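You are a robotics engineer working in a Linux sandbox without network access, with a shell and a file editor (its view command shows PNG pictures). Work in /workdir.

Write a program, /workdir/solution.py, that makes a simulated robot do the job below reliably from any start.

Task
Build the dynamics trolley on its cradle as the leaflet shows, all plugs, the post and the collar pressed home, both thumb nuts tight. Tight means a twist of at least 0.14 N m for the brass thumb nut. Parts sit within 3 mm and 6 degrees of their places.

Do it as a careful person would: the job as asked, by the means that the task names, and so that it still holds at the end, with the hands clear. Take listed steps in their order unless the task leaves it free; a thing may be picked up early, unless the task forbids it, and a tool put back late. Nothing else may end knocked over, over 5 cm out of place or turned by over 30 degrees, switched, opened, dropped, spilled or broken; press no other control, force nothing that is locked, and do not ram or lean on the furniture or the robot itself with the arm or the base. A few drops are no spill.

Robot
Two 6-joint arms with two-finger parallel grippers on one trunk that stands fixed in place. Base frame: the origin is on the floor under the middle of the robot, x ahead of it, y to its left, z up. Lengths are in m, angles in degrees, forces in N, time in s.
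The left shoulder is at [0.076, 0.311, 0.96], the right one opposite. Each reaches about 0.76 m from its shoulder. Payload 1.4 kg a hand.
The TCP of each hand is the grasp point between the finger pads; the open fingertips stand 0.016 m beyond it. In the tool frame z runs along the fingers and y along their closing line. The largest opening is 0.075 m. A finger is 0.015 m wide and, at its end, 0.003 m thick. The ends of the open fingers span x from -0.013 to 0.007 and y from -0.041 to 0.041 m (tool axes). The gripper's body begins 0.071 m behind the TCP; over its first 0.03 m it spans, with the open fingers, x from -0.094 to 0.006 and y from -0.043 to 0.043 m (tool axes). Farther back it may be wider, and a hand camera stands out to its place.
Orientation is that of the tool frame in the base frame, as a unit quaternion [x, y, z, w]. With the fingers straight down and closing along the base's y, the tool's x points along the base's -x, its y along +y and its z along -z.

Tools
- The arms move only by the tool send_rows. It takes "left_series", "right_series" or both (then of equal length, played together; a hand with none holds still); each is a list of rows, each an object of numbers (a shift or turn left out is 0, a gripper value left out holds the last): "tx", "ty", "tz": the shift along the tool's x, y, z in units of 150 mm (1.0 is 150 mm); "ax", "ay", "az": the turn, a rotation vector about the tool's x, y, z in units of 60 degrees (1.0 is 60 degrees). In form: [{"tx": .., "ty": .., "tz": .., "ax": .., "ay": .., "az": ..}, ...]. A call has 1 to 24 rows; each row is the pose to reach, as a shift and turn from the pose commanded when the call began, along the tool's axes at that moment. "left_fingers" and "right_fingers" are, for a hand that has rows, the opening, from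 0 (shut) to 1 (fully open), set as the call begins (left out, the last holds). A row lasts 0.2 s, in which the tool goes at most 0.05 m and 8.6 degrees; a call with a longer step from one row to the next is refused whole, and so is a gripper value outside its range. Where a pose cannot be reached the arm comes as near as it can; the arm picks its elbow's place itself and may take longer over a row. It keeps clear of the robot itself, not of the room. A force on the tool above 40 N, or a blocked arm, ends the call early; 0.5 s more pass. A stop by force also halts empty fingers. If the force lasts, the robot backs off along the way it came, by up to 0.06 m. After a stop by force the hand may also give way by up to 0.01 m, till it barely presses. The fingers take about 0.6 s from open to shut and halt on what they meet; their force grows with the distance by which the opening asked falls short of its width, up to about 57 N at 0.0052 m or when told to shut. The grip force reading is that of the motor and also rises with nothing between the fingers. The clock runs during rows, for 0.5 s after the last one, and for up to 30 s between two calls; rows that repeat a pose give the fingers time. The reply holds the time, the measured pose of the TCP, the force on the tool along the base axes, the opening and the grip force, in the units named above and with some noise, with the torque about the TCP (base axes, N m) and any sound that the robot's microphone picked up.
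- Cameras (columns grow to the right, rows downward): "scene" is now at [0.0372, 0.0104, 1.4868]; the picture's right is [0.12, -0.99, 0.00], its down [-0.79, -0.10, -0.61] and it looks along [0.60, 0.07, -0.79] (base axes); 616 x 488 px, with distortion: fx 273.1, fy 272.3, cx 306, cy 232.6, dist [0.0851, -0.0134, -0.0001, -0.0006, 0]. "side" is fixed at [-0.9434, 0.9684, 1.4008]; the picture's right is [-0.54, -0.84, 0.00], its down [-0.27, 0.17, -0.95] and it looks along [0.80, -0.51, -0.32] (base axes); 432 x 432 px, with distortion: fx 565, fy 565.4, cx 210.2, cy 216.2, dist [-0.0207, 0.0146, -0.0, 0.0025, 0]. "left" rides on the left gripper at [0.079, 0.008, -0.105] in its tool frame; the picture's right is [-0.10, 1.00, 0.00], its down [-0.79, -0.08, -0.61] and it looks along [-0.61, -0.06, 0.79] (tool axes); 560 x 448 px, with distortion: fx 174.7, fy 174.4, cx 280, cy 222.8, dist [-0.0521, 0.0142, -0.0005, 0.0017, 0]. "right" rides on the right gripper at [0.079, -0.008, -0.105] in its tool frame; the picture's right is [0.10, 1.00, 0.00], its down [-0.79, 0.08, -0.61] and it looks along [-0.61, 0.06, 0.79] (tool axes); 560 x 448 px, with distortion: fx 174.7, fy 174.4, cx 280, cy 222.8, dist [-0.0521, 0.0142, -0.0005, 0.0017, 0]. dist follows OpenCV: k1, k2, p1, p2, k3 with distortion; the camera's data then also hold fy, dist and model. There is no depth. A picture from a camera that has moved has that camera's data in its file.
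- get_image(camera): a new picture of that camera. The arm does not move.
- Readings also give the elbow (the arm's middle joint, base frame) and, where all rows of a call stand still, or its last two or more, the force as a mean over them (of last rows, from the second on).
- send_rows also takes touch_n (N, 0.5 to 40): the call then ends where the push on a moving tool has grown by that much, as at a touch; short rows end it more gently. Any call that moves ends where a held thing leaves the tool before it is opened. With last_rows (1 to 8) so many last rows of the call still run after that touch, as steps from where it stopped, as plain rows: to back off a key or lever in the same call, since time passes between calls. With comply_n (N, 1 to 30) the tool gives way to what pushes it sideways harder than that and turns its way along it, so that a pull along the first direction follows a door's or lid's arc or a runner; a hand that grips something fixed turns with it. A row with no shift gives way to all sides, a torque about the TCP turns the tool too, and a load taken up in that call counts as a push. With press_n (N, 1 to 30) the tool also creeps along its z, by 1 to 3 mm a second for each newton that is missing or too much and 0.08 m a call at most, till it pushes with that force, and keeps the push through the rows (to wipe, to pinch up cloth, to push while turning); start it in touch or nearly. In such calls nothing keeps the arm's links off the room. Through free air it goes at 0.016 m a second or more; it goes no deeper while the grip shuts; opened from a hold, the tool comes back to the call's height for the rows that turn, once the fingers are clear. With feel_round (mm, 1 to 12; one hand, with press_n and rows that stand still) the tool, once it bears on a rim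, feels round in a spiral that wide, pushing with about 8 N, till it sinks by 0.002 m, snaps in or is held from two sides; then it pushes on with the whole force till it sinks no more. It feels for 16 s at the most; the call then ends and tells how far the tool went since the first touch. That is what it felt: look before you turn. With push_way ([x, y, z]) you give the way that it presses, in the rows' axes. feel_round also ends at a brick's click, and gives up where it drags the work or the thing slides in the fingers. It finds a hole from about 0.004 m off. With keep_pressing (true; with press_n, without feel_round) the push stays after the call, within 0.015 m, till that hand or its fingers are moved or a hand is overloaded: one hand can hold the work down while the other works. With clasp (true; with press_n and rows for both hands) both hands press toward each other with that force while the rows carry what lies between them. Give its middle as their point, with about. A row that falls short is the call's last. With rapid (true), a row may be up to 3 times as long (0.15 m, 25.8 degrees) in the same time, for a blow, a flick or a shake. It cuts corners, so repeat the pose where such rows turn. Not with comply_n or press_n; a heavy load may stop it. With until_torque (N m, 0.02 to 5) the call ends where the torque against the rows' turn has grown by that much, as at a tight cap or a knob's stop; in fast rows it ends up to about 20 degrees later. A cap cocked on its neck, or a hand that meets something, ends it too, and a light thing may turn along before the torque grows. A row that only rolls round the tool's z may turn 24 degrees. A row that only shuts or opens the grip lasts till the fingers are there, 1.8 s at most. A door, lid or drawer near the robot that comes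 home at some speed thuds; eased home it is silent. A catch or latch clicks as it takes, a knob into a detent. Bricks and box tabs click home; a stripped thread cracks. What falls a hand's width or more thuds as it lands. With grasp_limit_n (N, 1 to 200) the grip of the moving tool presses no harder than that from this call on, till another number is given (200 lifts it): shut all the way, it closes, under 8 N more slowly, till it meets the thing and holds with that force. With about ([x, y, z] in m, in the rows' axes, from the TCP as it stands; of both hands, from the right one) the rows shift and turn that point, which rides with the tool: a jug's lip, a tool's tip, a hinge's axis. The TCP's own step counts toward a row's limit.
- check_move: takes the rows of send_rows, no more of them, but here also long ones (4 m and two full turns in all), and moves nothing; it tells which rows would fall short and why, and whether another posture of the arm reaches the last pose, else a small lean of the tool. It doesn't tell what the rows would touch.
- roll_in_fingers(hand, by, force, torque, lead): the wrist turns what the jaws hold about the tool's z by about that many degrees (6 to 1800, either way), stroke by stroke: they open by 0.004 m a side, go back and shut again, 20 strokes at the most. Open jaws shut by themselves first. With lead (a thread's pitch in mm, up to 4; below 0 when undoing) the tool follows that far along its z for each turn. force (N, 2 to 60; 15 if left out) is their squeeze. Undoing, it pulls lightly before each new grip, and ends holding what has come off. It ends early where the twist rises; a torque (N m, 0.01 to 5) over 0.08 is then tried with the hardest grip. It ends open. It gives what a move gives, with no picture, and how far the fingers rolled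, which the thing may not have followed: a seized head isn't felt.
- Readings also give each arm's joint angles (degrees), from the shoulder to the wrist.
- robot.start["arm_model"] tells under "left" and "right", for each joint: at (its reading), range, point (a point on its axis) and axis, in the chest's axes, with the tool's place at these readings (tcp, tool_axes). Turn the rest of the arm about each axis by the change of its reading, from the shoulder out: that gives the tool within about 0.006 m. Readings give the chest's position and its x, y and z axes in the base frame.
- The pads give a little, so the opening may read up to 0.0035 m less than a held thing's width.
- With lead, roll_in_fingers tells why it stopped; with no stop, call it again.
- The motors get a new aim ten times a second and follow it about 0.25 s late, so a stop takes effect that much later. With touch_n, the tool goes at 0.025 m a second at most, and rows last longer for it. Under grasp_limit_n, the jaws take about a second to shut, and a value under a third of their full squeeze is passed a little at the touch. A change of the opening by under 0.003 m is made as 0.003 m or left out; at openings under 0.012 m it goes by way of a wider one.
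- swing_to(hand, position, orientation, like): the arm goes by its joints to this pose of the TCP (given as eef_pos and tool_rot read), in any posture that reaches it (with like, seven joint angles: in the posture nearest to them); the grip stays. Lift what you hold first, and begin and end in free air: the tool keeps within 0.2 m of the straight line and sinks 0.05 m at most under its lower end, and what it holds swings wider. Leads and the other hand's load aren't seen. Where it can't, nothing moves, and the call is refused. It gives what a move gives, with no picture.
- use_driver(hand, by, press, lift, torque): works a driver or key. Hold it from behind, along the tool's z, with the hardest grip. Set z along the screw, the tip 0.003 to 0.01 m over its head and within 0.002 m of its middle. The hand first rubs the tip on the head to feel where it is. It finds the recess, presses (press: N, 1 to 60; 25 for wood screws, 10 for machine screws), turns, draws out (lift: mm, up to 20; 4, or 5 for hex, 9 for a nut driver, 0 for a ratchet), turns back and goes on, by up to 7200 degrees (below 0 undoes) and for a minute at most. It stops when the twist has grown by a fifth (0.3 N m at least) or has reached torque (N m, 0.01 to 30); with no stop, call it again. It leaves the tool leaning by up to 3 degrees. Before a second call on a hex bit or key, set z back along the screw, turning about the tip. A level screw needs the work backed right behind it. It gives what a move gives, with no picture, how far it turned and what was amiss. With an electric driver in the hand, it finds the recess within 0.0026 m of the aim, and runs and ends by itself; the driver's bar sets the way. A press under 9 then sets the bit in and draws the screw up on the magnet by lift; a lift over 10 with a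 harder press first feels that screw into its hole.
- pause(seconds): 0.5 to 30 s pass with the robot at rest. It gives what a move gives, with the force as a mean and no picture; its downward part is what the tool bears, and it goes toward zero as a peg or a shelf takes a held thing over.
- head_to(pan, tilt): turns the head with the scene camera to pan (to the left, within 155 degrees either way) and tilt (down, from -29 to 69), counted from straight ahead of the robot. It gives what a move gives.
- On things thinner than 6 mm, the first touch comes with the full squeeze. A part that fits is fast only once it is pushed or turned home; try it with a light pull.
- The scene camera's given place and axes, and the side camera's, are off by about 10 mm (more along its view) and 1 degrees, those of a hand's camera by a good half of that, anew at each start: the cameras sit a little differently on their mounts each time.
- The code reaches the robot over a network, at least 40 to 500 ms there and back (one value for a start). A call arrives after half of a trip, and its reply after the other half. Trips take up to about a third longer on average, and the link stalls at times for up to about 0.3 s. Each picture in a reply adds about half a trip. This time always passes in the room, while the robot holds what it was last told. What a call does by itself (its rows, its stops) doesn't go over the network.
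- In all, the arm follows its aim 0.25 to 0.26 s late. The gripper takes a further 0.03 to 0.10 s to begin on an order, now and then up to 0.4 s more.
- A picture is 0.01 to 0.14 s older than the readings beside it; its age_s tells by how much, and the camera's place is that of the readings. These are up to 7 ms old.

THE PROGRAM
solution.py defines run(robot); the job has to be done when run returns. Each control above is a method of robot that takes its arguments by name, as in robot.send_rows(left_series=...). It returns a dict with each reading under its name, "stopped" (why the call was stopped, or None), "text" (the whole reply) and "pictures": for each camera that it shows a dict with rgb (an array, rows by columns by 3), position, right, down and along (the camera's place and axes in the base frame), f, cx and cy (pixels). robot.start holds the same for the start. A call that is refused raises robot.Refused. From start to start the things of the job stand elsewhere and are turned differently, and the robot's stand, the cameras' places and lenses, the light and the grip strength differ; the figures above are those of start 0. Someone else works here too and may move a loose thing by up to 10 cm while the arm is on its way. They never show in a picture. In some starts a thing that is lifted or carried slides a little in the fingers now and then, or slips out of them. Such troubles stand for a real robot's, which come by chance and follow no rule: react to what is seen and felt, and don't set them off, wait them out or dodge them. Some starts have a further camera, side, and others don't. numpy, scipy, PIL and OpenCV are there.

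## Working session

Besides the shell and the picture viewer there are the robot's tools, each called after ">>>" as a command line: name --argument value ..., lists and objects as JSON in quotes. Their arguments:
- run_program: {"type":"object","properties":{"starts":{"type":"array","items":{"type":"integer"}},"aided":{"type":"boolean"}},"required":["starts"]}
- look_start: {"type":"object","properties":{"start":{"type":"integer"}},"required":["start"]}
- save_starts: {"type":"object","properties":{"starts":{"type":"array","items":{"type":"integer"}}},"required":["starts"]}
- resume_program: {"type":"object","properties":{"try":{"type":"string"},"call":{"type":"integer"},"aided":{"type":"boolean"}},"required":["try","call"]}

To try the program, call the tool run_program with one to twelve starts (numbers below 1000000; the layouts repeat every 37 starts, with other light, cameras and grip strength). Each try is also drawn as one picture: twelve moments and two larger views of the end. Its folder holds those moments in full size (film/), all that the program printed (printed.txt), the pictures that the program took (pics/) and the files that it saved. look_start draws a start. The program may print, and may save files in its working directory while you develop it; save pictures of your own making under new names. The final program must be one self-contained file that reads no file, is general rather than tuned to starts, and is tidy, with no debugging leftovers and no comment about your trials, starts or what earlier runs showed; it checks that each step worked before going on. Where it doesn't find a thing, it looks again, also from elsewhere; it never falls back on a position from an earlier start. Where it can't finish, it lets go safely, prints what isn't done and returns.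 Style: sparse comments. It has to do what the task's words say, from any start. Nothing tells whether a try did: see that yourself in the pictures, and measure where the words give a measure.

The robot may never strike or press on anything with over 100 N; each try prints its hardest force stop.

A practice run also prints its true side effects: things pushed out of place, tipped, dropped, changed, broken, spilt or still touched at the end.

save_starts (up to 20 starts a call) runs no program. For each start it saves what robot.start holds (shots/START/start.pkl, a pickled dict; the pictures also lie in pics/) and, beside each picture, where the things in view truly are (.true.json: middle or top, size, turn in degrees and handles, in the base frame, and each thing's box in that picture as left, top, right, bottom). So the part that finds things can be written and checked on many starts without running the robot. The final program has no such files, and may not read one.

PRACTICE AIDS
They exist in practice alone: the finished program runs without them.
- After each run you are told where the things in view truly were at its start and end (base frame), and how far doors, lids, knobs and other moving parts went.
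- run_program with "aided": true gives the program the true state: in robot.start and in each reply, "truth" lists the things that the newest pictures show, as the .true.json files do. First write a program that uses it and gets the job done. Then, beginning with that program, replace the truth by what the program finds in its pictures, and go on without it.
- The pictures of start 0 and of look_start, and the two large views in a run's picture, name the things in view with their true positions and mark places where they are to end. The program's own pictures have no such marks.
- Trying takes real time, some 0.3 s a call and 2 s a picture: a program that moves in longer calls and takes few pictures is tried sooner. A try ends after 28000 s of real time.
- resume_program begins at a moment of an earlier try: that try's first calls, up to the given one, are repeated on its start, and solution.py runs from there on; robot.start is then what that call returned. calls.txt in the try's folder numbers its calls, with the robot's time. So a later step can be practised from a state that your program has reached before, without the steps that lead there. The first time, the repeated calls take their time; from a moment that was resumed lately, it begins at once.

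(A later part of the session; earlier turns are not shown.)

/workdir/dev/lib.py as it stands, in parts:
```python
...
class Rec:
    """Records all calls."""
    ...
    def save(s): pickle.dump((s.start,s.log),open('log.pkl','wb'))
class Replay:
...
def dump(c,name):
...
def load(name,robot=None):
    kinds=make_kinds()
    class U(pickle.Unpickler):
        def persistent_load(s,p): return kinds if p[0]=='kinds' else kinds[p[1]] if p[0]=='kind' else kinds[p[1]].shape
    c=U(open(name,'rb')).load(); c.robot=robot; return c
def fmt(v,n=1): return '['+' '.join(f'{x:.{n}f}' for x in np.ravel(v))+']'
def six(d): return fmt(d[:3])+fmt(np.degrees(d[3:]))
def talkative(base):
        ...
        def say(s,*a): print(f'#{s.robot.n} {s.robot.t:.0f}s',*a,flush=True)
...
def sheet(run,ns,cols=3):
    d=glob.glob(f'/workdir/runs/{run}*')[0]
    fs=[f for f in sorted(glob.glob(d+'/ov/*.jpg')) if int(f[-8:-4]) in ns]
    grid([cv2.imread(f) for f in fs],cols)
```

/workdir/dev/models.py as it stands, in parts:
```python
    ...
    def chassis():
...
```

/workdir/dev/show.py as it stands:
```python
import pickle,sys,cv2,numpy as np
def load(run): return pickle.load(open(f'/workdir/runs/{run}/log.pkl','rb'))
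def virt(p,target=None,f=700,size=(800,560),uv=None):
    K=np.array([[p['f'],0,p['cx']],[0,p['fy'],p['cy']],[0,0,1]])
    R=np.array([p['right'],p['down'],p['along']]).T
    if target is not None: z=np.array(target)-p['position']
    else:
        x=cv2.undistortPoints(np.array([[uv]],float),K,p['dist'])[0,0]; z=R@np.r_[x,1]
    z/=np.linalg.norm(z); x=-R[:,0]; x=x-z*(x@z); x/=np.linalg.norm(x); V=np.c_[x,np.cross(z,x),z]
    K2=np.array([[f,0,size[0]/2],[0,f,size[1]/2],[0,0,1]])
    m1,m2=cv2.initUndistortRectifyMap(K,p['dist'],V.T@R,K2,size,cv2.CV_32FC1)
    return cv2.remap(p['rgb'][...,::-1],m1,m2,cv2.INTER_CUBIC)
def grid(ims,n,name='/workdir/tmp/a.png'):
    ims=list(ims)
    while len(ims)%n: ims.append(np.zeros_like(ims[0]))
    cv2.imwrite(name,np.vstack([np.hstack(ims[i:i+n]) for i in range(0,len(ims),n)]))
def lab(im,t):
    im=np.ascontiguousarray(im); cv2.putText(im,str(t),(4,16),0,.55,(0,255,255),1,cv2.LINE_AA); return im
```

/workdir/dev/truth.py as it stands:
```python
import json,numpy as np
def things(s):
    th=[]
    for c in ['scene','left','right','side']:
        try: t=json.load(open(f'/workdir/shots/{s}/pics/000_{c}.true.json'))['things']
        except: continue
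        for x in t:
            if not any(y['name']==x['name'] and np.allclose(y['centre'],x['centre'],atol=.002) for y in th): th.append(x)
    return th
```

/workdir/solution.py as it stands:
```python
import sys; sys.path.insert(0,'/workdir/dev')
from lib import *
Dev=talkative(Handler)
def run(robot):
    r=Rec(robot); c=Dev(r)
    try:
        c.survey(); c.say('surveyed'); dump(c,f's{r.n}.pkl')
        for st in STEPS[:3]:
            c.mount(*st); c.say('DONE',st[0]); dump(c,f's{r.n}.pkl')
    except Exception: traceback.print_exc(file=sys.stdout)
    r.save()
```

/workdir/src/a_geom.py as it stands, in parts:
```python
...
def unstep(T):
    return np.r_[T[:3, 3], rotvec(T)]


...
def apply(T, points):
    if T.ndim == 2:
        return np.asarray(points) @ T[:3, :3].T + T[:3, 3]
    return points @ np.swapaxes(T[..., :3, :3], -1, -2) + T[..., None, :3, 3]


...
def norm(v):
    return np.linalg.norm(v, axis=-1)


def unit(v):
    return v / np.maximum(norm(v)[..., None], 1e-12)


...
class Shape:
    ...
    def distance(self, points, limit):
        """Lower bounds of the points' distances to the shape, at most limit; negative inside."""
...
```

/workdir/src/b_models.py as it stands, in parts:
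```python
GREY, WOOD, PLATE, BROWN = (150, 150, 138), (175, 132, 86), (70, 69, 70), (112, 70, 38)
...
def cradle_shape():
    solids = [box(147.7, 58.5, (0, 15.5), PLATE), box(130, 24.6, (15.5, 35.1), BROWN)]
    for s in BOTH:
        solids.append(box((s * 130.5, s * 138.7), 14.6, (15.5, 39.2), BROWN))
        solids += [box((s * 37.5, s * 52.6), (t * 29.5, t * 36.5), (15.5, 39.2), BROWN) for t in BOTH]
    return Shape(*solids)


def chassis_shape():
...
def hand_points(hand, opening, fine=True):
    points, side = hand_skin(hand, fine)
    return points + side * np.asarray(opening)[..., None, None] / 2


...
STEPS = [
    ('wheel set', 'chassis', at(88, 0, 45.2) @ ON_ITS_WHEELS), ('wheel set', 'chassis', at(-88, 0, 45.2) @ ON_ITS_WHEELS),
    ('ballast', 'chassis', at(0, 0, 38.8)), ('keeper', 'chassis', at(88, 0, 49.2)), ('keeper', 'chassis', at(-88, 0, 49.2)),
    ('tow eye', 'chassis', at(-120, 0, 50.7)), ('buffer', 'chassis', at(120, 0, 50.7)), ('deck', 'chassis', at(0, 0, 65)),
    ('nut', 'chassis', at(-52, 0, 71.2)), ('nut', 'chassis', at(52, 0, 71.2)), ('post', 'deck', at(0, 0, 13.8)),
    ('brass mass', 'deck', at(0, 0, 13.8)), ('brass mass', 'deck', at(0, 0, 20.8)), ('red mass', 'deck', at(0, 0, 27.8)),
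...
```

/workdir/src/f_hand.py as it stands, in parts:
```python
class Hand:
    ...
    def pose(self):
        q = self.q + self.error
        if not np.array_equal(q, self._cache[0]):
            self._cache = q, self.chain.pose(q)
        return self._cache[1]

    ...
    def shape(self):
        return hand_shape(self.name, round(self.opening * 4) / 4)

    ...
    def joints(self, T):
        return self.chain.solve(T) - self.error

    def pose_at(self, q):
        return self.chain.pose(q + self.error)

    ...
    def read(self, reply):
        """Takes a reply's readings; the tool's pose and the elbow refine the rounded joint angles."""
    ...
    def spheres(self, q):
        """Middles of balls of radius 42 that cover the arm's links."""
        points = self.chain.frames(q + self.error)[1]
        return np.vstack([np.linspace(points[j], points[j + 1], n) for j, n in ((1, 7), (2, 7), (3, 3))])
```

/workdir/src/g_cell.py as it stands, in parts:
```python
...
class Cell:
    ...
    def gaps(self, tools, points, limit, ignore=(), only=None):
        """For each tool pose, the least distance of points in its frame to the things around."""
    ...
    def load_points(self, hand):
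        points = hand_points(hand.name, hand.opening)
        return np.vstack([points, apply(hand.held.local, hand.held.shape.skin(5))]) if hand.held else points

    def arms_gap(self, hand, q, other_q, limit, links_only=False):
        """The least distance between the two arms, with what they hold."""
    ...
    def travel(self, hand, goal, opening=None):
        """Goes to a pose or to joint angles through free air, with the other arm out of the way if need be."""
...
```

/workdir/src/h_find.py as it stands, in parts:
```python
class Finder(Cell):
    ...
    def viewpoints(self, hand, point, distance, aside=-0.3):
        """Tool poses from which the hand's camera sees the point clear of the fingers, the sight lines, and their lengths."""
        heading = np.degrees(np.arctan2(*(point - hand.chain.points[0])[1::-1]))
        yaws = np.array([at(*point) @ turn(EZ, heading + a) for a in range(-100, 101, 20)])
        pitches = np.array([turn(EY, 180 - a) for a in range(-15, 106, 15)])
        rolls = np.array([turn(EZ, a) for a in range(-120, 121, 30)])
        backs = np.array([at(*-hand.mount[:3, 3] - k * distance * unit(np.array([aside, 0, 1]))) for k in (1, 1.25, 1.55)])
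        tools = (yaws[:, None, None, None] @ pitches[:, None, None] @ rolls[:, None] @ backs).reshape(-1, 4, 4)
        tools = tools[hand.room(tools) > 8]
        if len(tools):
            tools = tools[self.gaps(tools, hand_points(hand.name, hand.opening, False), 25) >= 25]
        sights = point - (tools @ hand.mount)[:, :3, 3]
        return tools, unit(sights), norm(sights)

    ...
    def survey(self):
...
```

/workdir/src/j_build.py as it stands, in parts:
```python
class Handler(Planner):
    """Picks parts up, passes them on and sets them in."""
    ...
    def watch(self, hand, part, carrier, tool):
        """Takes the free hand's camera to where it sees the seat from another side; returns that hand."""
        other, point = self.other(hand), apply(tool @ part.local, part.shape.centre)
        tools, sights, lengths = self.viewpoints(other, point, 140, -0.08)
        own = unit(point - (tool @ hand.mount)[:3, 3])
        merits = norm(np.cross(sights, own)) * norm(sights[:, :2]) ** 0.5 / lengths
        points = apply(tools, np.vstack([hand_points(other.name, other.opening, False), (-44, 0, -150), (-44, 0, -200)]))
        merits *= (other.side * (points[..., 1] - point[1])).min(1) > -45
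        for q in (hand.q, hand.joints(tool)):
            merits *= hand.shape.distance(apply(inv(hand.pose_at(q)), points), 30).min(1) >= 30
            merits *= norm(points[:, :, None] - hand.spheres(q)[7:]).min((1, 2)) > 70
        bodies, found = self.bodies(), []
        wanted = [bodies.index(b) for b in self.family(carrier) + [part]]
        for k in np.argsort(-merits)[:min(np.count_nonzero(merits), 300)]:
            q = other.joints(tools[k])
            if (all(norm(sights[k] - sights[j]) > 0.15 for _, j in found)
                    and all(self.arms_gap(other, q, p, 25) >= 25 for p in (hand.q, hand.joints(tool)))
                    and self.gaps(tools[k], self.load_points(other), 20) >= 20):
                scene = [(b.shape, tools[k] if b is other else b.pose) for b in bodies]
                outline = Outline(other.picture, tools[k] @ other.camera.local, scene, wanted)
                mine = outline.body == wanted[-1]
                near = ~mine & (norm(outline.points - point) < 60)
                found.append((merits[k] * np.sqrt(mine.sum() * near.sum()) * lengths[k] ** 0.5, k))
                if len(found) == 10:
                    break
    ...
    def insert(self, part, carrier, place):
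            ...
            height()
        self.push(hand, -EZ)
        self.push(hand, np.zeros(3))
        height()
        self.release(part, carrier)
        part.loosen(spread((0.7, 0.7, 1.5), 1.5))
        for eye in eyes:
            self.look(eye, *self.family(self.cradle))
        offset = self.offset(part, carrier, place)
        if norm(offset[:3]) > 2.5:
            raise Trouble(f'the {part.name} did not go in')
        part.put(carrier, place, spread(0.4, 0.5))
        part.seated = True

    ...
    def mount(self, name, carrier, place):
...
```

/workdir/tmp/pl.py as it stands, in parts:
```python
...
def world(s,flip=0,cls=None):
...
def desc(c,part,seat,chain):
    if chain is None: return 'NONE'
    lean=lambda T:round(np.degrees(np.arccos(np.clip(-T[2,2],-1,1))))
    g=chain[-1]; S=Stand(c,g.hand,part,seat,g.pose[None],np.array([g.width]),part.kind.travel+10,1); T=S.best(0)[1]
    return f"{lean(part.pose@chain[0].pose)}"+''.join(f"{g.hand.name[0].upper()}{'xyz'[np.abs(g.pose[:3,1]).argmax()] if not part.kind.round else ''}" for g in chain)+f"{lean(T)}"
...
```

```bash
cd /workdir; head -42 runs/014_start7/printed.txt | cut -c1-170; python3 -c "
import sys; sys.path.insert(0,'/workdir/dev')
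from lib import *
sheet('014',range(28,80))"
```

```text
#8 13s   look l board 0.53 keeper 0.01 local  doubt [0.7 1.1 1.0][0.5 0.5 0.5]
#10 17s   look l cradle 0.71 chassis 0.75 local  doubt [0.6 0.4 0.4][0.2 0.2 0.2]
#13 25s   look r board 0.71 post 0.20 local  doubt [0.7 0.6 0.9][0.5 0.5 0.5]
#15 29s   look r cradle 0.72 chassis 0.77 local  doubt [0.6 0.4 0.4][0.2 0.2 0.2]
#16 34s surveyed
#16 34s PLAN wheel set 1.3 [('l', 7, 5)] 2s
#18 41s   look l board 0.70 wheel set 0.65 local  doubt [0.2 0.3 0.1][0.2 0.1 0.4]
#20 43s   look l board 0.72 wheel set 0.66 local  doubt [0.1 0.3 0.1][0.1 0.1 0.4]
#23 48s   settle 0.62 in 2
#24 49s   closed 7.0/7.4 [0.1 0.7 0.5][-0.1 0.1 -0.1]
#25 49s   look l board 0.73 wheel set 0.64 local  doubt [0.1 0.3 0.1][0.2 0.1 0.5]
#27 52s   look l wheel set 0.73 wheel set 0.73 local [-0.4 0.8 -0.0][-0.4 0.4 0.3] doubt [0.1 0.3 0.1][0.2 0.2 0.8]
#31 66s   look l cradle 0.74 wheel set 0.64 local [-0.4 0.8 0.0][-0.6 0.6 0.6] doubt [0.1 0.3 0.1][0.2 0.1 0.8]
#32 66s   look r cradle 0.42 wheel set 0.63 local [-0.1 1.6 -0.2][-0.1 0.4 0.8] doubt [0.1 0.1 0.1][0.1 0.1 0.8]
#34 69s   look l cradle 0.78 wheel set 0.60 local [-0.2 1.6 -0.2][-0.1 0.4 1.1] doubt [0.1 0.2 0.1][0.1 0.1 0.8]
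#35 69s   look r cradle 0.41 wheel set 0.63 local [-0.1 1.8 -0.1][-0.1 0.4 1.3] doubt [0.1 0.1 0.0][0.1 0.1 0.7]
#40 76s   settle 0.99 in 5
#40 76s     offset [0.6 -0.0 9.8][0.2 -0.0 -0.7] [0.2 -0.3 -0.3] 7.0
#40 76s     offset [0.6 -0.0 9.8][0.2 -0.0 -0.7] [0.2 -0.3 -0.3] 7.0
#41 78s     offset [-0.8 1.7 4.1][0.8 0.4 -0.6] [-3.8 2.9 -0.2] 7.0
#42 79s     offset [-0.9 0.4 1.4][-0.0 0.2 0.0] [5.8 -4.4 0.9] 7.0
#43 80s     offset [-0.9 2.1 0.3][0.3 0.3 0.1] [2.1 -2.9 7.4] 7.0
#45 82s     offset [0.8 1.9 1.6][0.1 0.0 0.3] [-1.3 0.6 -0.1] 7.0
#48 86s   look l cradle 0.75 wheel set 0.68 local  doubt [0.2 0.3 0.1][0.3 0.2 1.5]
#49 86s   look r cradle 0.38 wheel set 0.68 local  doubt [0.3 0.2 0.1][0.2 0.2 1.4]
#49 86s     offset [-0.5 -0.3 1.4][0.7 -0.5 0.3]  
#49 86s DONE wheel set
#49 86s PLAN wheel set 1.3 [('l', 7, 5)] 1s
#52 98s   look l board 0.54 wheel set 0.67 local  doubt [0.2 0.2 0.1][0.1 0.1 0.4]
#54 100s   look l board 0.55 wheel set 0.65 local  doubt [0.1 0.2 0.1][0.1 0.1 0.4]
#57 105s   settle 0.85 in 2
#58 106s   closed 7.1/7.4 [-0.3 0.6 0.5][0.1 -0.0 -0.3]
#59 106s   look l board 0.54 wheel set 0.64 local  doubt [0.1 0.2 0.1][0.2 0.1 0.5]
#61 109s   look l wheel set 0.70 wheel set 0.70 local [-0.0 -0.0 -0.1][-0.1 0.6 0.3] doubt [0.1 0.2 0.1][0.2 0.1 0.8]
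#64 118s   look l cradle 0.62 wheel set 0.65 local [-0.1 -0.3 -0.0][-0.5 0.7 0.6] doubt [0.1 0.3 0.1][0.2 0.1 0.8]
#66 120s   look l cradle 0.63 wheel set 0.67 local [-0.2 -0.4 0.0][-0.5 0.7 0.6] doubt [0.1 0.2 0.1][0.2 0.1 0.8]
#69 125s   settle 1.00 in 3
#69 125s     offset [1.1 -0.9 10.7][-1.0 -0.1 -0.1] [0.4 1.0 -1.1] 7.0
#69 125s     offset [1.1 -0.9 10.7][-1.0 -0.1 -0.1] [0.4 1.0 -1.1] 7.0
#70 126s     offset [0.1 0.2 7.2][-0.6 0.3 -0.0] [-1.5 1.2 0.1] 7.0
#71 128s     offset [0.9 -0.3 -0.3][-0.5 -0.1 0.2] [0.2 -0.2 1.0] 7.0
#72 129s     offset [0.3 0.6 -0.8][-0.5 0.2 0.4] [-0.4 0.1 5.4] 7.0
```

View /workdir/tmp/a.png

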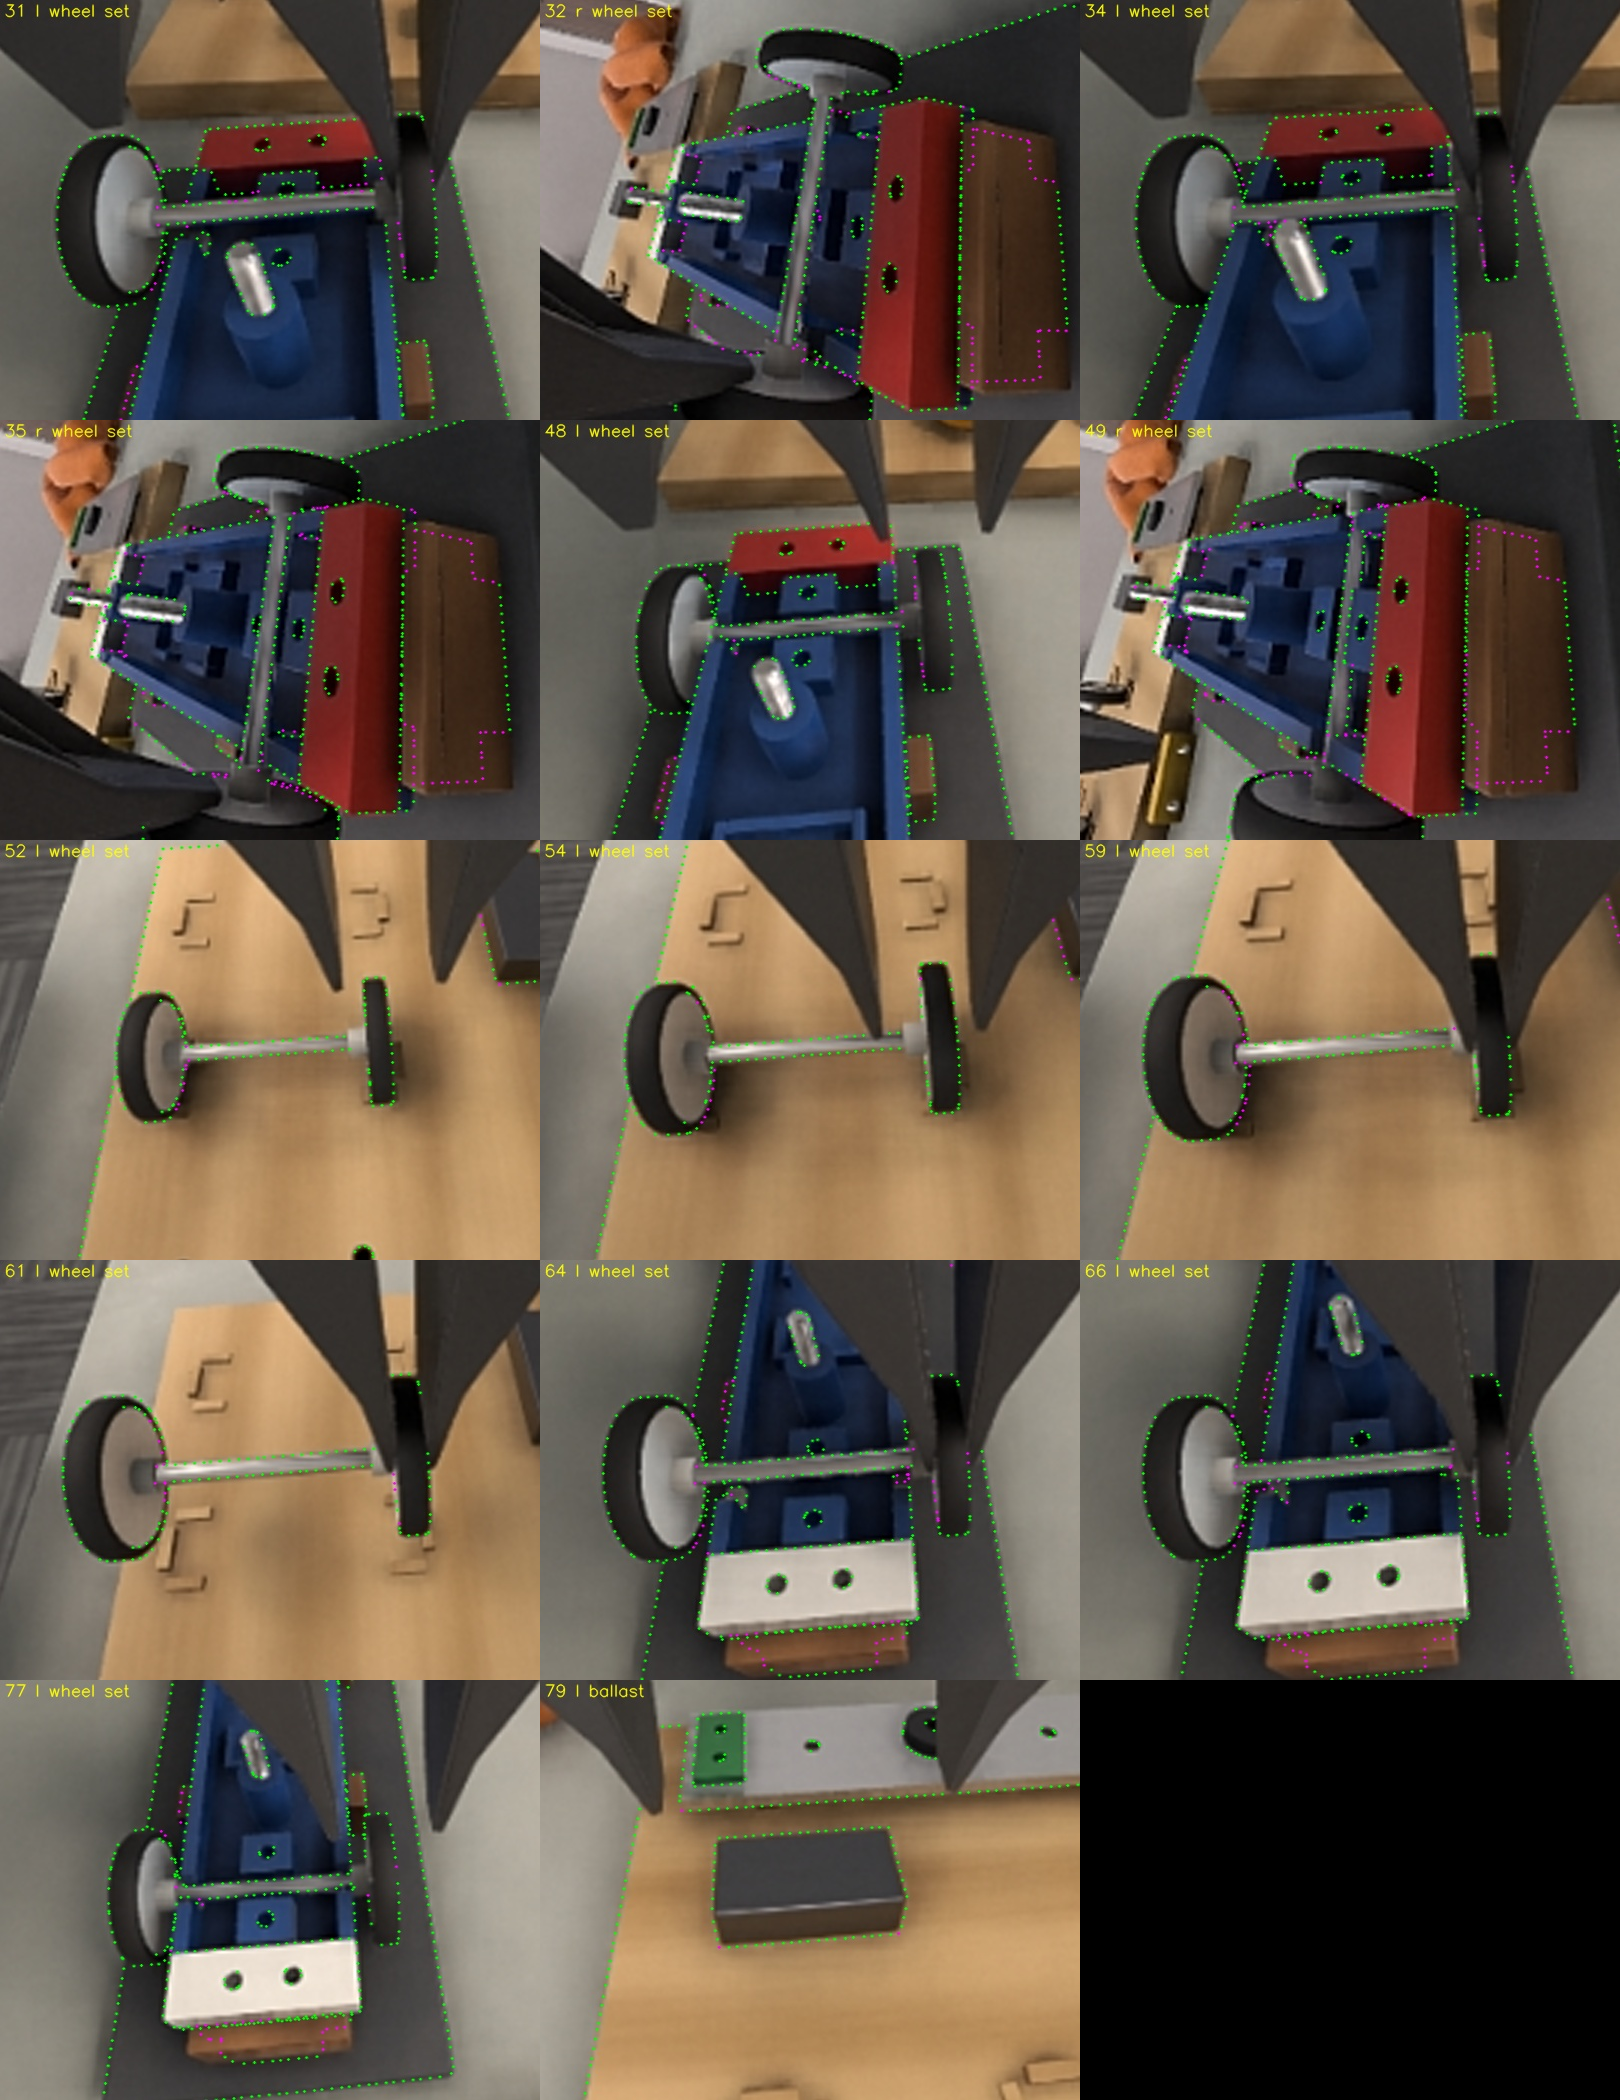

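```bash
cd /workdir && python3 - <<'E'
s=open('src/b_models.py').read()
s=s.replace("box((s * 130.5, s * 138.7), 14.6, (15.5, 39.2), BROWN)","box((s * 130.5, s * 138.7), 24.6, (15.5, 39.2), BROWN)")
open('src/b_models.py','w').write(s)
E
cat > dev/mock.py <<'E'
import sys; sys.path.insert(0,'/workdir/tmp')
from pl import *
def mock(c,verbose=False):
    W={}
    def follow(hand,path,**k):
        hand.q=hand.aim=path[-1]; c.rows=getattr(c,'rows',0)+len(path)
        if k.get('opening') is not None: hand.opening=k['opening']
    def send(hand,aims,opening=None,**k):
        if opening is not None: hand.opening=opening or W[hand]
    co,w=c.close_on,c.watch
    def close_on(p,g): W[g.hand]=g.width; co(p,g)
    def watch(hand,part,*a):
        t=time.time(); r=w(hand,part,*a); s=[part.pose[:3,3]-h.camera.pose[:3,3] for h in [hand]+r]
        c.seen=(f'{norm(s[1]):.0f}mm{np.degrees(np.arccos(unit(s[0])@unit(s[1]))):.0f}d' if r else 'NOEYE')+(f'({time.time()-t:.0f}s)' if time.time()-t>4 else ''); return r
    c.follow,c.send,c.close_on,c.watch=follow,send,close_on,watch
    c.look=lambda h,*w:{b:1 for b in w}; c.swing=lambda *a:None; c.settle=lambda *a,**k:0; c.push=lambda *a,**k:0
    return c
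E
cat > tmp/t1.py <<'E'
import sys; sys.path.insert(0,'/workdir/dev')
from mock import *
import lib; talkative(Handler)
c=load('runs/014_start7/s49.pkl'); c.__class__=Handler; mock(c)
ro=c.route
def route(h,g,d=27):
    r=ro(h,g,d); print('route',h.name,h.pose[:3,3].round(),h.pose_at(g)[:3,3].round(),r and len(r)); return r
c.route=route
for st in STEPS[1:3]: c.mount(*st); print(c.seen)
E
python3 tmp/t1.py
```

```text
route left [404. -47. 849.] [387. 345. 856.] 36
route left [387. 345. 843.] [413. 128. 835.] 36
NOEYE
route left [413. 128. 852.] [456. 408. 838.] 16
route left [456. 408. 825.] [444.  34. 832.] 20
route right [ 515. -110.  825.] [394. -44. 874.] None
NOEYE
```

```bash
cd /workdir && cat >> tmp/t1.py <<'E'
c=load('runs/014_start7/s49.pkl'); c.__class__=Handler; mock(c)
def watch(hand,part,carrier,tool):
    self=c
    other, point = self.other(hand), apply(tool @ part.local, part.shape.centre)
    tools, sights, lengths = self.viewpoints(other, point, 140, -0.08)
    points = apply(tools, np.vstack([hand_points(other.name, other.opening, False), (-44, 0, -150), (-44, 0, -200)]))
    a=(other.side * (points[..., 1] - point[1])).min(1) > -45
    b=hand.shape.distance(apply(inv(hand.pose), points), 30).min(1) >= 30
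    d=norm(points[:, :, None] - hand.spheres(hand.q)[7:]).min((1, 2)) > 70
    print(len(tools),a.sum(),b.sum(),d.sum(),(a&b&d).sum(),hand.pose.round(2),hand.camera.pose[:3,3],np.degrees(other.error))
    for k in np.flatnonzero(a&b&d)[:12]: print(tools[k][:3,3].round(),sights[k],self.arms_gap(other,other.joints(tools[k]),hand.q,25),self.gaps(tools[k], self.load_points(other), 20))
    return []
c.watch=watch
c.mount(*STEPS[1])
E
python3 tmp/t1.py | tail -18
```

```text
route left [404. -47. 849.] [387. 345. 856.] 36
route left [387. 345. 843.] [413. 128. 835.] 36
NOEYE
route left [413. 128. 852.] [456. 408. 838.] 16
route left [456. 408. 825.] [444.  34. 832.] 20
route right [ 515. -110.  825.] [394. -44. 874.] None
NOEYE
289 139 4 84 1 [[  0.05   1.    -0.   413.28]
 [  1.    -0.05   0.09 127.89]
 [  0.09  -0.    -1.   834.62]
 [  0.     0.     0.     1.  ]] [425.23 198.28 939.04] [-2.97 -0.51  0.96  0.48 -0.76 -3.69]
[510.  46. 871.] [ 0.12  0.7  -0.7 ] 23.16158083703678 20.0
```

```bash
cd /workdir && python3 - <<'E'
s=open('src/h_find.py').read()
s=s.replace("for k in (1, 1.25, 1.55)])","for k in (1, 1.2, 1.45, 1.75, 2.1)])")
open('src/h_find.py','w').write(s)
s=open('src/j_build.py').read()
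s=s.replace("""        tools, sights, lengths = self.viewpoints(other, point, 140, -0.08)
""","""        self.send(other, [other.aim], 13)
        tools, sights, lengths = self.viewpoints(other, point, 130, 0.03)
""")
s=s.replace("""        offset = self.offset(part, carrier, place)
        if norm(offset[:3]) > 2.5:""","""        for eye in eyes[1:]:
            self.travel(eye, eye.home)
        offset = self.offset(part, carrier, place)
        if norm(offset[:3]) > 3:""")
s=s.replace("hand.shape.distance(apply(inv(hand.pose_at(q)), points), 30).min(1) >= 30","hand.shape.distance(apply(inv(hand.pose_at(q)), points), 25).min(1) >= 25")
s=s.replace("all(self.arms_gap(other, q, p, 25) >= 25","all(self.arms_gap(other, q, p, 22) >= 22")
open('src/j_build.py','w').write(s)
E
cat > tmp/all.py <<'E'
import sys; sys.path.insert(0,'/workdir/dev')
from mock import *
for s in map(int,sys.argv[2:]):
    c=mock(world(s,int(sys.argv[1]),Handler)); out=[]; t=time.time(); pl=c.plan
    def plan(part,seat,holding=None):
        r=pl(part,seat,holding); c.d=desc(c,part,seat,r[1]); return r
    c.plan=plan
    for name,carrier,place in STEPS:
        c.seen=''
        try: c.mount(name,carrier,place); out.append(f'{name[:4]}:{c.d} {c.seen}')
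        except Trouble as e:
            out.append(f'{name[:4]}:{c.d} !!{e}@'+'<'.join(f.name+str(f.lineno) for f in traceback.extract_tb(e.__traceback__)[2:4]))
            p=[p for p in c.parts if p.name==name and not p.seated][0]; p.parent,p.local,p.seated=[b for b in c.things if b.name==carrier][0],place,True
            for h in c.hands: h.held=None; h.q=h.home
    print(s,c.cradle.pose[:2,3].round(-1).astype(int),' | '.join(out),round(time.time()-t),flush=True)
E
(python3 tmp/all.py 0 7 0 > tmp/o1.txt 2>&1 & python3 tmp/all.py 1 2 33 > tmp/o2.txt 2>&1; wait; cat tmp/o1.txt tmp/o2.txt)
```

```text
7 [440  50] whee:10L5 121mm107d | whee:5L5 142mm84d | ball:0Lx0 150mm65d | keep:0LxRy0 217mm97d | keep:50RzLy0 184mm91d | tow :40Ry40 127mm139d | buff:0Ry0 139mm98d | deck:0Ly0 262mm92d | nut:0L0 118mm63d | nut:0R0 148mm91d | post:20R20 151mm104d | bras:20R20 113mm114d | bras:20R20 124mm110d | red :20R20 141mm119d | clip:40Rx40 127mm67d | coll:20R20 119mm114d | card:30Ry30 129mm96d 52
0 [540 100] whee:0L15 !!the left arm has no free way@insert141<travel176 | whee:5L5 179mm87d | ball:10Lx10 183mm65d | keep:40Lx50 121mm75d | keep:30LxRzLx10 121mm60d | tow :50RyLy40 116mm73d | buff:30Ry30 153mm83d | deck:20Lx20 183mm51d | nut:20L20 122mm69d | nut:30L30 131mm94d | post:40R40 130mm94d | bras:30L30 165mm86d | bras:40R40 141mm99d | red :40R40 136mm97d | clip:50Lx50 153mm69d | coll:40L40 126mm109d | card:60Rx60 129mm69d 38
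2 [590  50] whee:15L45 120mm97d | whee:5L5 184mm65d | ball:30Lx30 186mm57d | keep:40Lx40 152mm70d | keep:20Lx20 179mm53d | tow :10RxLxRxLx20 146mm63d | buff:30Rx30 172mm52d | deck:40Lx40 151mm77d | nut:30L30 131mm51d | nut:40R40 152mm82d | post:40R40 130mm83d | bras:40L40 165mm76d | bras:40R40 141mm88d | red :40R40 136mm86d | clip:40RyLy40 127mm85d | coll:40R40 126mm96d | card:60Rx60 130mm75d 47
33 [590 -50] whee:40L42 141mm64d | whee:10L35 146mm111d | ball:40Lx40 189mm54d | keep:50Ry50 126mm93d | keep:50RzLy40 126mm88d | tow :50Rx50 127mm67d | buff:20Rx20 214mm79d | deck:40Lx40 190mm82d | nut:40R40 127mm98d | nut:30R30 131mm52d | post:30R30 130mm75d | bras:30R30 128mm109d | bras:30R30 128mm109d | red :30R30 136mm97d | clip:50Rx50 127mm70d | coll:30R30 133mm92d | card:40Rx40 130mm69d 27
```

```bash
cd /workdir && cat > dev/go.py <<'E'
"""python3 dev/go.py FIRST LAST [RUN CALL]: writes a dev solution.py"""
import sys,glob
a,b=sys.argv[1:3]
if len(sys.argv)>3:
    d=glob.glob(f'/workdir/runs/{sys.argv[3]}*')[0]
    init=f"r=Rec(robot,{sys.argv[4]}); c=load('{d}/s{sys.argv[4]}.pkl',r); refresh(c)"; first='pass'
else: init='r=Rec(robot); c=Dev(r)'; first="c.survey(); c.say('surveyed'); dump(c,f's{r.n}.pkl')"
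open('/workdir/solution.py','w').write(f'''import sys; sys.path.insert(0,'/workdir/dev')
from lib import *
Dev=talkative(TOP)
def run(robot):
    {init}
    with quiet():
        try:
            {first}
            for k in range({a},{b}):
                c.mount(*STEPS[k]); c.say('DONE',k,STEPS[k][0]); dump(c,f's{{r.n}}.pkl')
        except Exception: traceback.print_exc(file=sys.stdout); dump(c,f'x{{r.n}}.pkl')
    r.save()
''')
E
cat >> dev/lib.py <<'E'
import contextlib
TOP=globals().get('Builder') or Handler
def refresh(c):
    c.cradle.shape=cradle_shape(); c.chassis.shape=chassis_shape()
@contextlib.contextmanager
def quiet():
    with open('log.txt','w') as f, contextlib.redirect_stdout(f): yield
    print(''.join(open('log.txt').readlines()[-1:])[:200])
E
python3 dev/go.py 3 8 014 108; (python3 tmp/all.py 0 1 3 4 5 6 8 9 10 11 12 13 14 15 16 17 18 > tmp/o1.txt 2>&1 &)
```

```text
(no output)
```

>>> resume_program --try "014_start7" --call 108 --aided true

```text
start 7: the program ran to its end; ended at 348 s after 92 calls; force stops 0; side effects: none; picture: runs/015_start7/film.png
truly, at the start (base frame, m): wheel set middle [0.323, 0.441, 0.785], turned -90.0 degrees; wheel set middle [0.323, 0.363, 0.785], turned -90.0 degrees; ballast block middle [0.433, 0.425, 0.772], turned -90.0 degrees; trolley deck middle [0.498, 0.365, 0.779], turned -90.0 degrees; brass mass middle [0.359, -0.187, 0.776], turned 177.0 degrees; brass mass middle [0.355, -0.267, 0.776], turned 177.0 degrees; red mass middle [0.351, -0.347, 0.777], turned 177.0 degrees; timing card middle [0.49, -0.274, 0.789], turned -93.0 degrees; axle keeper middle [0.249, 0.23, 0.749], turned 123.0 degrees; brass thumb nut middle [0.284, -0.179, 0.769], turned 177.0 degrees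; axle keeper middle [0.345, 0.223, 0.749], turned -169.0 degrees; brass thumb nut middle [0.281, -0.244, 0.769], turned 177.0 degrees; mass post middle [0.276, -0.348, 0.778], turned 177.0 degrees; grip collar middle [0.278, -0.298, 0.769], turned 177.0 degrees; card clip middle [0.429, -0.186, 0.773], turned -93.0 degrees; red buffer middle [0.421, -0.345, 0.766], turned -93.0 degrees
truly, at the end (base frame, m): wheel set middle [0.437, -0.038, 0.786], turned 90.0 degrees; wheel set middle [0.438, 0.138, 0.786], turned 90.0 degrees; ballast block middle [0.437, 0.05, 0.789], turned -90.0 degrees; trolley deck middle [0.498, 0.366, 0.779], turned -90.0 degrees; brass mass middle [0.359, -0.187, 0.776], turned 177.0 degrees; brass mass middle [0.355, -0.267, 0.776], turned 177.0 degrees; red mass middle [0.351, -0.347, 0.777], turned 177.0 degrees; timing card middle [0.49, -0.274, 0.789], turned -93.0 degrees; brass thumb nut middle [0.284, -0.179, 0.769], turned 177.0 degrees; axle keeper middle [0.351, 0.23, 0.749], turned 180.0 degrees; brass thumb nut middle [0.281, -0.244, 0.769], turned 177.0 degrees; mass post middle [0.276, -0.348, 0.778], turned 177.0 degrees; grip collar middle [0.278, -0.298, 0.769], turned 177.0 degrees; card clip middle [0.429, -0.186, 0.773], turned -93.0 degrees; red buffer middle [0.421, -0.345, 0.766], turned -93.0 degrees; tow hitch middle [0.426, -0.256, 0.766], turned -93.0 degrees
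lib.Trouble: the right fingers missed the keeper
```

```bash
cd /workdir; cut -c1-190 runs/015_start7/log.txt | grep -v '^  File\|^    '; cat tmp/o1.txt | grep -o '^[0-9]* \|[a-z ]*:[^|]*\(!!\|NOEYE\)[^|]*' | tr '\n' ' '
```

```text
#114 196s   look l cradle 0.72 ballast 9.00 local  doubt [0.4 0.4 0.5][0.5 0.5 0.5]
#116 202s   look l cradle 0.75 ballast 9.00 local  doubt [0.4 0.4 0.4][0.5 0.5 0.5]
#116 202s inspect keeper [272.0 223.0 758.0] True [268.9 222.2 747.8][54.5 92.0 89.6]
#116 202s PLAN keeper 5.7 [('l', 40, 8), ('r', 17, 92)] 3s
#118 208s   look l cradle 0.77 keeper 0.69 local  doubt [0.1 0.4 0.3][0.8 0.5 0.7]
#120 210s   look l cradle 0.78 keeper 0.67 local  doubt [0.1 0.3 0.3][0.7 0.4 0.5]
#126 218s   settle 2.86 in 5
#127 220s   closed 39.1/39.6 [-1.7 -1.8 -1.8][0.6 -1.1 -0.5]
#128 220s   look l cradle 0.78 keeper 0.64 local  doubt [0.1 0.3 0.3][0.6 0.5 0.5]
#130 223s   look l keeper 0.71 keeper 0.71 local [-0.1 -2.4 -3.2][3.2 0.7 -1.0] doubt [0.1 0.3 0.3][0.7 0.5 0.5]
#133 234s   look r keeper 0.51 keeper 0.51 local [-0.1 -2.3 -3.3][3.5 0.9 -0.8] doubt [0.1 0.3 0.3][0.6 0.5 0.4]
#134 234s   look l keeper 0.61 keeper 0.61 local [-0.1 -2.0 -3.5][3.4 0.8 -0.7] doubt [0.1 0.3 0.3][0.5 0.4 0.4]
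#136 236s   look r keeper 0.49 keeper 0.49 local [-0.1 -2.0 -3.6][3.3 1.0 -0.5] doubt [0.1 0.3 0.3][0.5 0.4 0.4]
#137 236s   look l keeper 0.60 keeper 0.60 local [-0.1 -1.8 -3.7][2.9 1.1 -0.6] doubt [0.0 0.2 0.2][0.4 0.3 0.3]
#143 245s   settle 1.11 in 5
#144 246s   closed 17.5/17.2 [-2.3 0.2 -2.8][0.4 -0.1 -0.4]
#145 246s   look l keeper 0.59 keeper 0.59 local  doubt [0.1 0.3 0.3][0.7 0.6 0.6]
#146 246s   look r keeper 0.36 keeper 0.36 local  doubt [0.1 0.3 0.3][0.6 0.5 0.5]
#149 251s   look r keeper 0.48 keeper 0.48 local [0.1 -0.2 -1.7][-1.2 2.3 0.3] doubt [1.0 0.2 0.7][0.7 0.6 0.4]
#150 251s   look l keeper 0.69 keeper 0.69 local [0.4 -0.2 -1.8][-1.1 1.8 0.4] doubt [0.9 0.2 0.7][0.6 0.5 0.4]
#155 267s   look r cradle 0.36 keeper 0.51 local [-0.4 -0.1 -1.4][-0.6 2.1 0.6] doubt [0.9 0.1 0.6][0.5 0.4 0.3]
#156 267s   look l cradle 0.44 keeper 0.48 local [-0.3 -0.1 -1.5][-1.3 0.7 0.2] doubt [0.1 0.1 0.1][0.3 0.2 0.2]
#158 270s   look r cradle 0.37 keeper 0.66 local [-0.4 -0.2 -1.5][-1.4 0.7 0.1] doubt [0.2 0.1 0.2][0.3 0.2 0.1]
#159 270s   look l cradle 0.46 keeper 0.44 local [-0.5 -0.2 -1.4][-1.2 0.4 -0.2] doubt [0.1 0.1 0.1][0.2 0.2 0.1]
#166 280s   settle 2.21 in 7
#166 280s     offset [0.1 -0.1 10.3][0.5 -0.1 -0.4] [3.4 2.3 0.4] 17.1
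#166 280s     offset [0.1 -0.1 10.3][0.5 -0.1 -0.4] [3.4 2.3 0.4] 17.1
#167 281s     offset [-0.1 -0.3 9.2][0.4 -0.0 -0.4] [-1.9 -0.4 1.5] 17.1
#168 283s     offset [0.1 -0.2 7.0][0.4 -0.2 -0.1] [-0.8 -1.0 4.9] 17.1
#169 284s     offset [-0.6 -0.4 5.4][0.2 -0.0 -0.0] [0.1 0.9 6.5] 17.1
#170 285s     offset [-1.6 -1.4 0.6][-0.0 0.2 -0.0] [2.0 0.9 13.4] 17.1
#171 286s    TEXT heard: snap
#171 286s     offset [-5.0 -3.8 -6.4][-0.5 0.8 -0.1] [1.3 2.3 27.4] 17.1
#172 288s     offset [-6.7 -5.8 -13.2][-1.4 1.1 0.1] [2.8 3.9 39.2] 17.1
#174 291s     offset [1.3 -1.3 0.7][-0.0 -0.7 -0.1] [-2.1 -1.4 0.0] 17.1
#177 295s   look r cradle 0.50 keeper 0.68 local  doubt [0.9 0.2 0.8][0.9 0.8 0.3]
#178 295s   look l cradle 0.49 keeper 0.59 local  doubt [0.2 0.1 0.1][0.5 0.2 0.2]
#181 311s     offset [-0.0 -0.6 0.4][-0.6 -1.2 -0.4]  
#181 311s DONE 3 keeper
#185 317s   look l cradle 0.74 keeper 9.00 local  doubt [0.3 0.3 0.4][0.5 0.5 0.5]
#187 322s   look l cradle 0.79 keeper 9.00 local  doubt [0.3 0.3 0.4][0.5 0.5 0.5]
#187 322s inspect keeper [362.0 214.0 758.0] True [366.3 211.8 748.4][9.8 -115.6 -131.2]
#187 322s PLAN keeper 6.6 [('r', 40, 37), ('l', 17, 83)] 1s
#191 335s   look r cradle 0.44 keeper 0.36 local  doubt [0.1 0.2 0.2][0.6 0.3 0.6]
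#193 338s   look r cradle 0.35 keeper 0.24 local  doubt [0.1 0.2 0.2][0.5 0.3 0.4]
#199 346s   settle 19.67 in 5
#200 347s   closed 0.0/39.6 [-13.4 -5.4 -9.5][0.5 -1.9 -0.1]
Traceback (most recent call last):
lib.Trouble: the right fingers missed the keeper
1  3  4  5   whee:5L25 NOEYE  6  8  9  10  11  12  13  14  
```

```bash
cd /workdir && cat > tmp/t1.py <<'E'
import sys; sys.path.insert(0,'/workdir/dev')
from lib import *
talkative(Handler)
for f in ['014_start7/s16','014_start7/s49','014_start7/s77','014_start7/s108','015_start7/s181','015_start7/x200']:
    c=load(f'runs/{f}.pkl')
    print(f,*[fmt(np.degrees(h.local[:6]))+six(unstep(inv(h.mount)@h.camera.local)) for h in c.hands],six(unstep(c.cradle.pose)),fmt(c.boards[0].pose[:3,3]),fmt(c.boards[1].pose[:3,3]))
sheet('015',[118,120,128,191,193,187])
im=cv2.imread('tmp/a.png'); cv2.imwrite('tmp/a.png',cv2.resize(im,None,fx=.7,fy=.7,interpolation=cv2.INTER_AREA))
E
python3 tmp/t1.py
```

```text
014_start7/s16 [2.0 -1.5 1.4 -6.0 0.1 1.6][0.4 -5.1 6.1][0.3 0.5 -0.3] [-2.3 -0.0 -0.2 0.5 -0.8 -4.7][-1.6 -1.9 0.5][-0.5 -0.1 -0.0] [451.8 36.0 740.4][-0.0 0.0 -91.7] [421.2 352.3 739.9] [384.0 -280.2 739.9]
014_start7/s49 [2.2 -1.3 1.4 -6.2 -0.1 0.7][0.5 -4.6 5.6][0.4 0.5 -0.3] [-2.5 -0.7 1.1 0.4 -0.9 -3.8][-1.5 -1.4 0.3][-0.2 -0.2 -0.0] [448.5 33.6 741.5][-0.0 0.0 -92.6] [422.8 350.1 740.7] [376.2 -281.3 740.8]
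014_start7/s77 [2.2 -1.5 1.7 -6.5 0.1 0.8][0.5 -4.8 5.7][0.2 0.5 -0.3] [-2.5 -0.7 1.1 0.3 -0.9 -3.7][-1.4 -1.4 0.3][-0.2 -0.2 -0.0] [448.1 34.3 741.0][-0.0 0.0 -92.6] [422.4 350.5 740.1] [376.2 -280.9 740.3]
014_start7/s108 [2.2 -1.1 1.3 -6.4 0.0 0.7][0.4 -5.0 5.6][0.1 0.5 -0.3] [-2.5 -0.6 1.0 0.2 -0.9 -3.6][-1.5 -1.4 0.3][-0.3 -0.2 -0.0] [449.1 34.2 740.4][-0.1 -0.0 -92.7] [424.1 350.4 739.4] [376.4 -280.8 739.6]
015_start7/s181 [2.0 -1.0 1.1 -6.3 0.1 0.6][0.4 -5.2 5.6][0.1 0.6 -0.3] [-2.6 0.5 -0.7 1.4 -0.6 -3.8][-1.7 -1.6 -0.1][-0.5 -0.1 -0.1] [450.4 35.1 740.3][-0.0 0.1 -92.7] [424.6 350.9 739.7] [377.9 -280.2 740.3]
015_start7/x200 [2.2 -1.1 1.0 -6.2 0.2 0.8][0.5 -5.1 5.6][0.1 0.5 -0.3] [-2.7 0.3 -0.5 1.6 -0.6 -4.1][-1.9 -1.5 0.1][-0.4 -0.0 -0.1] [449.8 34.1 740.7][-0.0 0.1 -92.6] [424.1 350.1 740.1] [377.4 -281.3 740.7]
```

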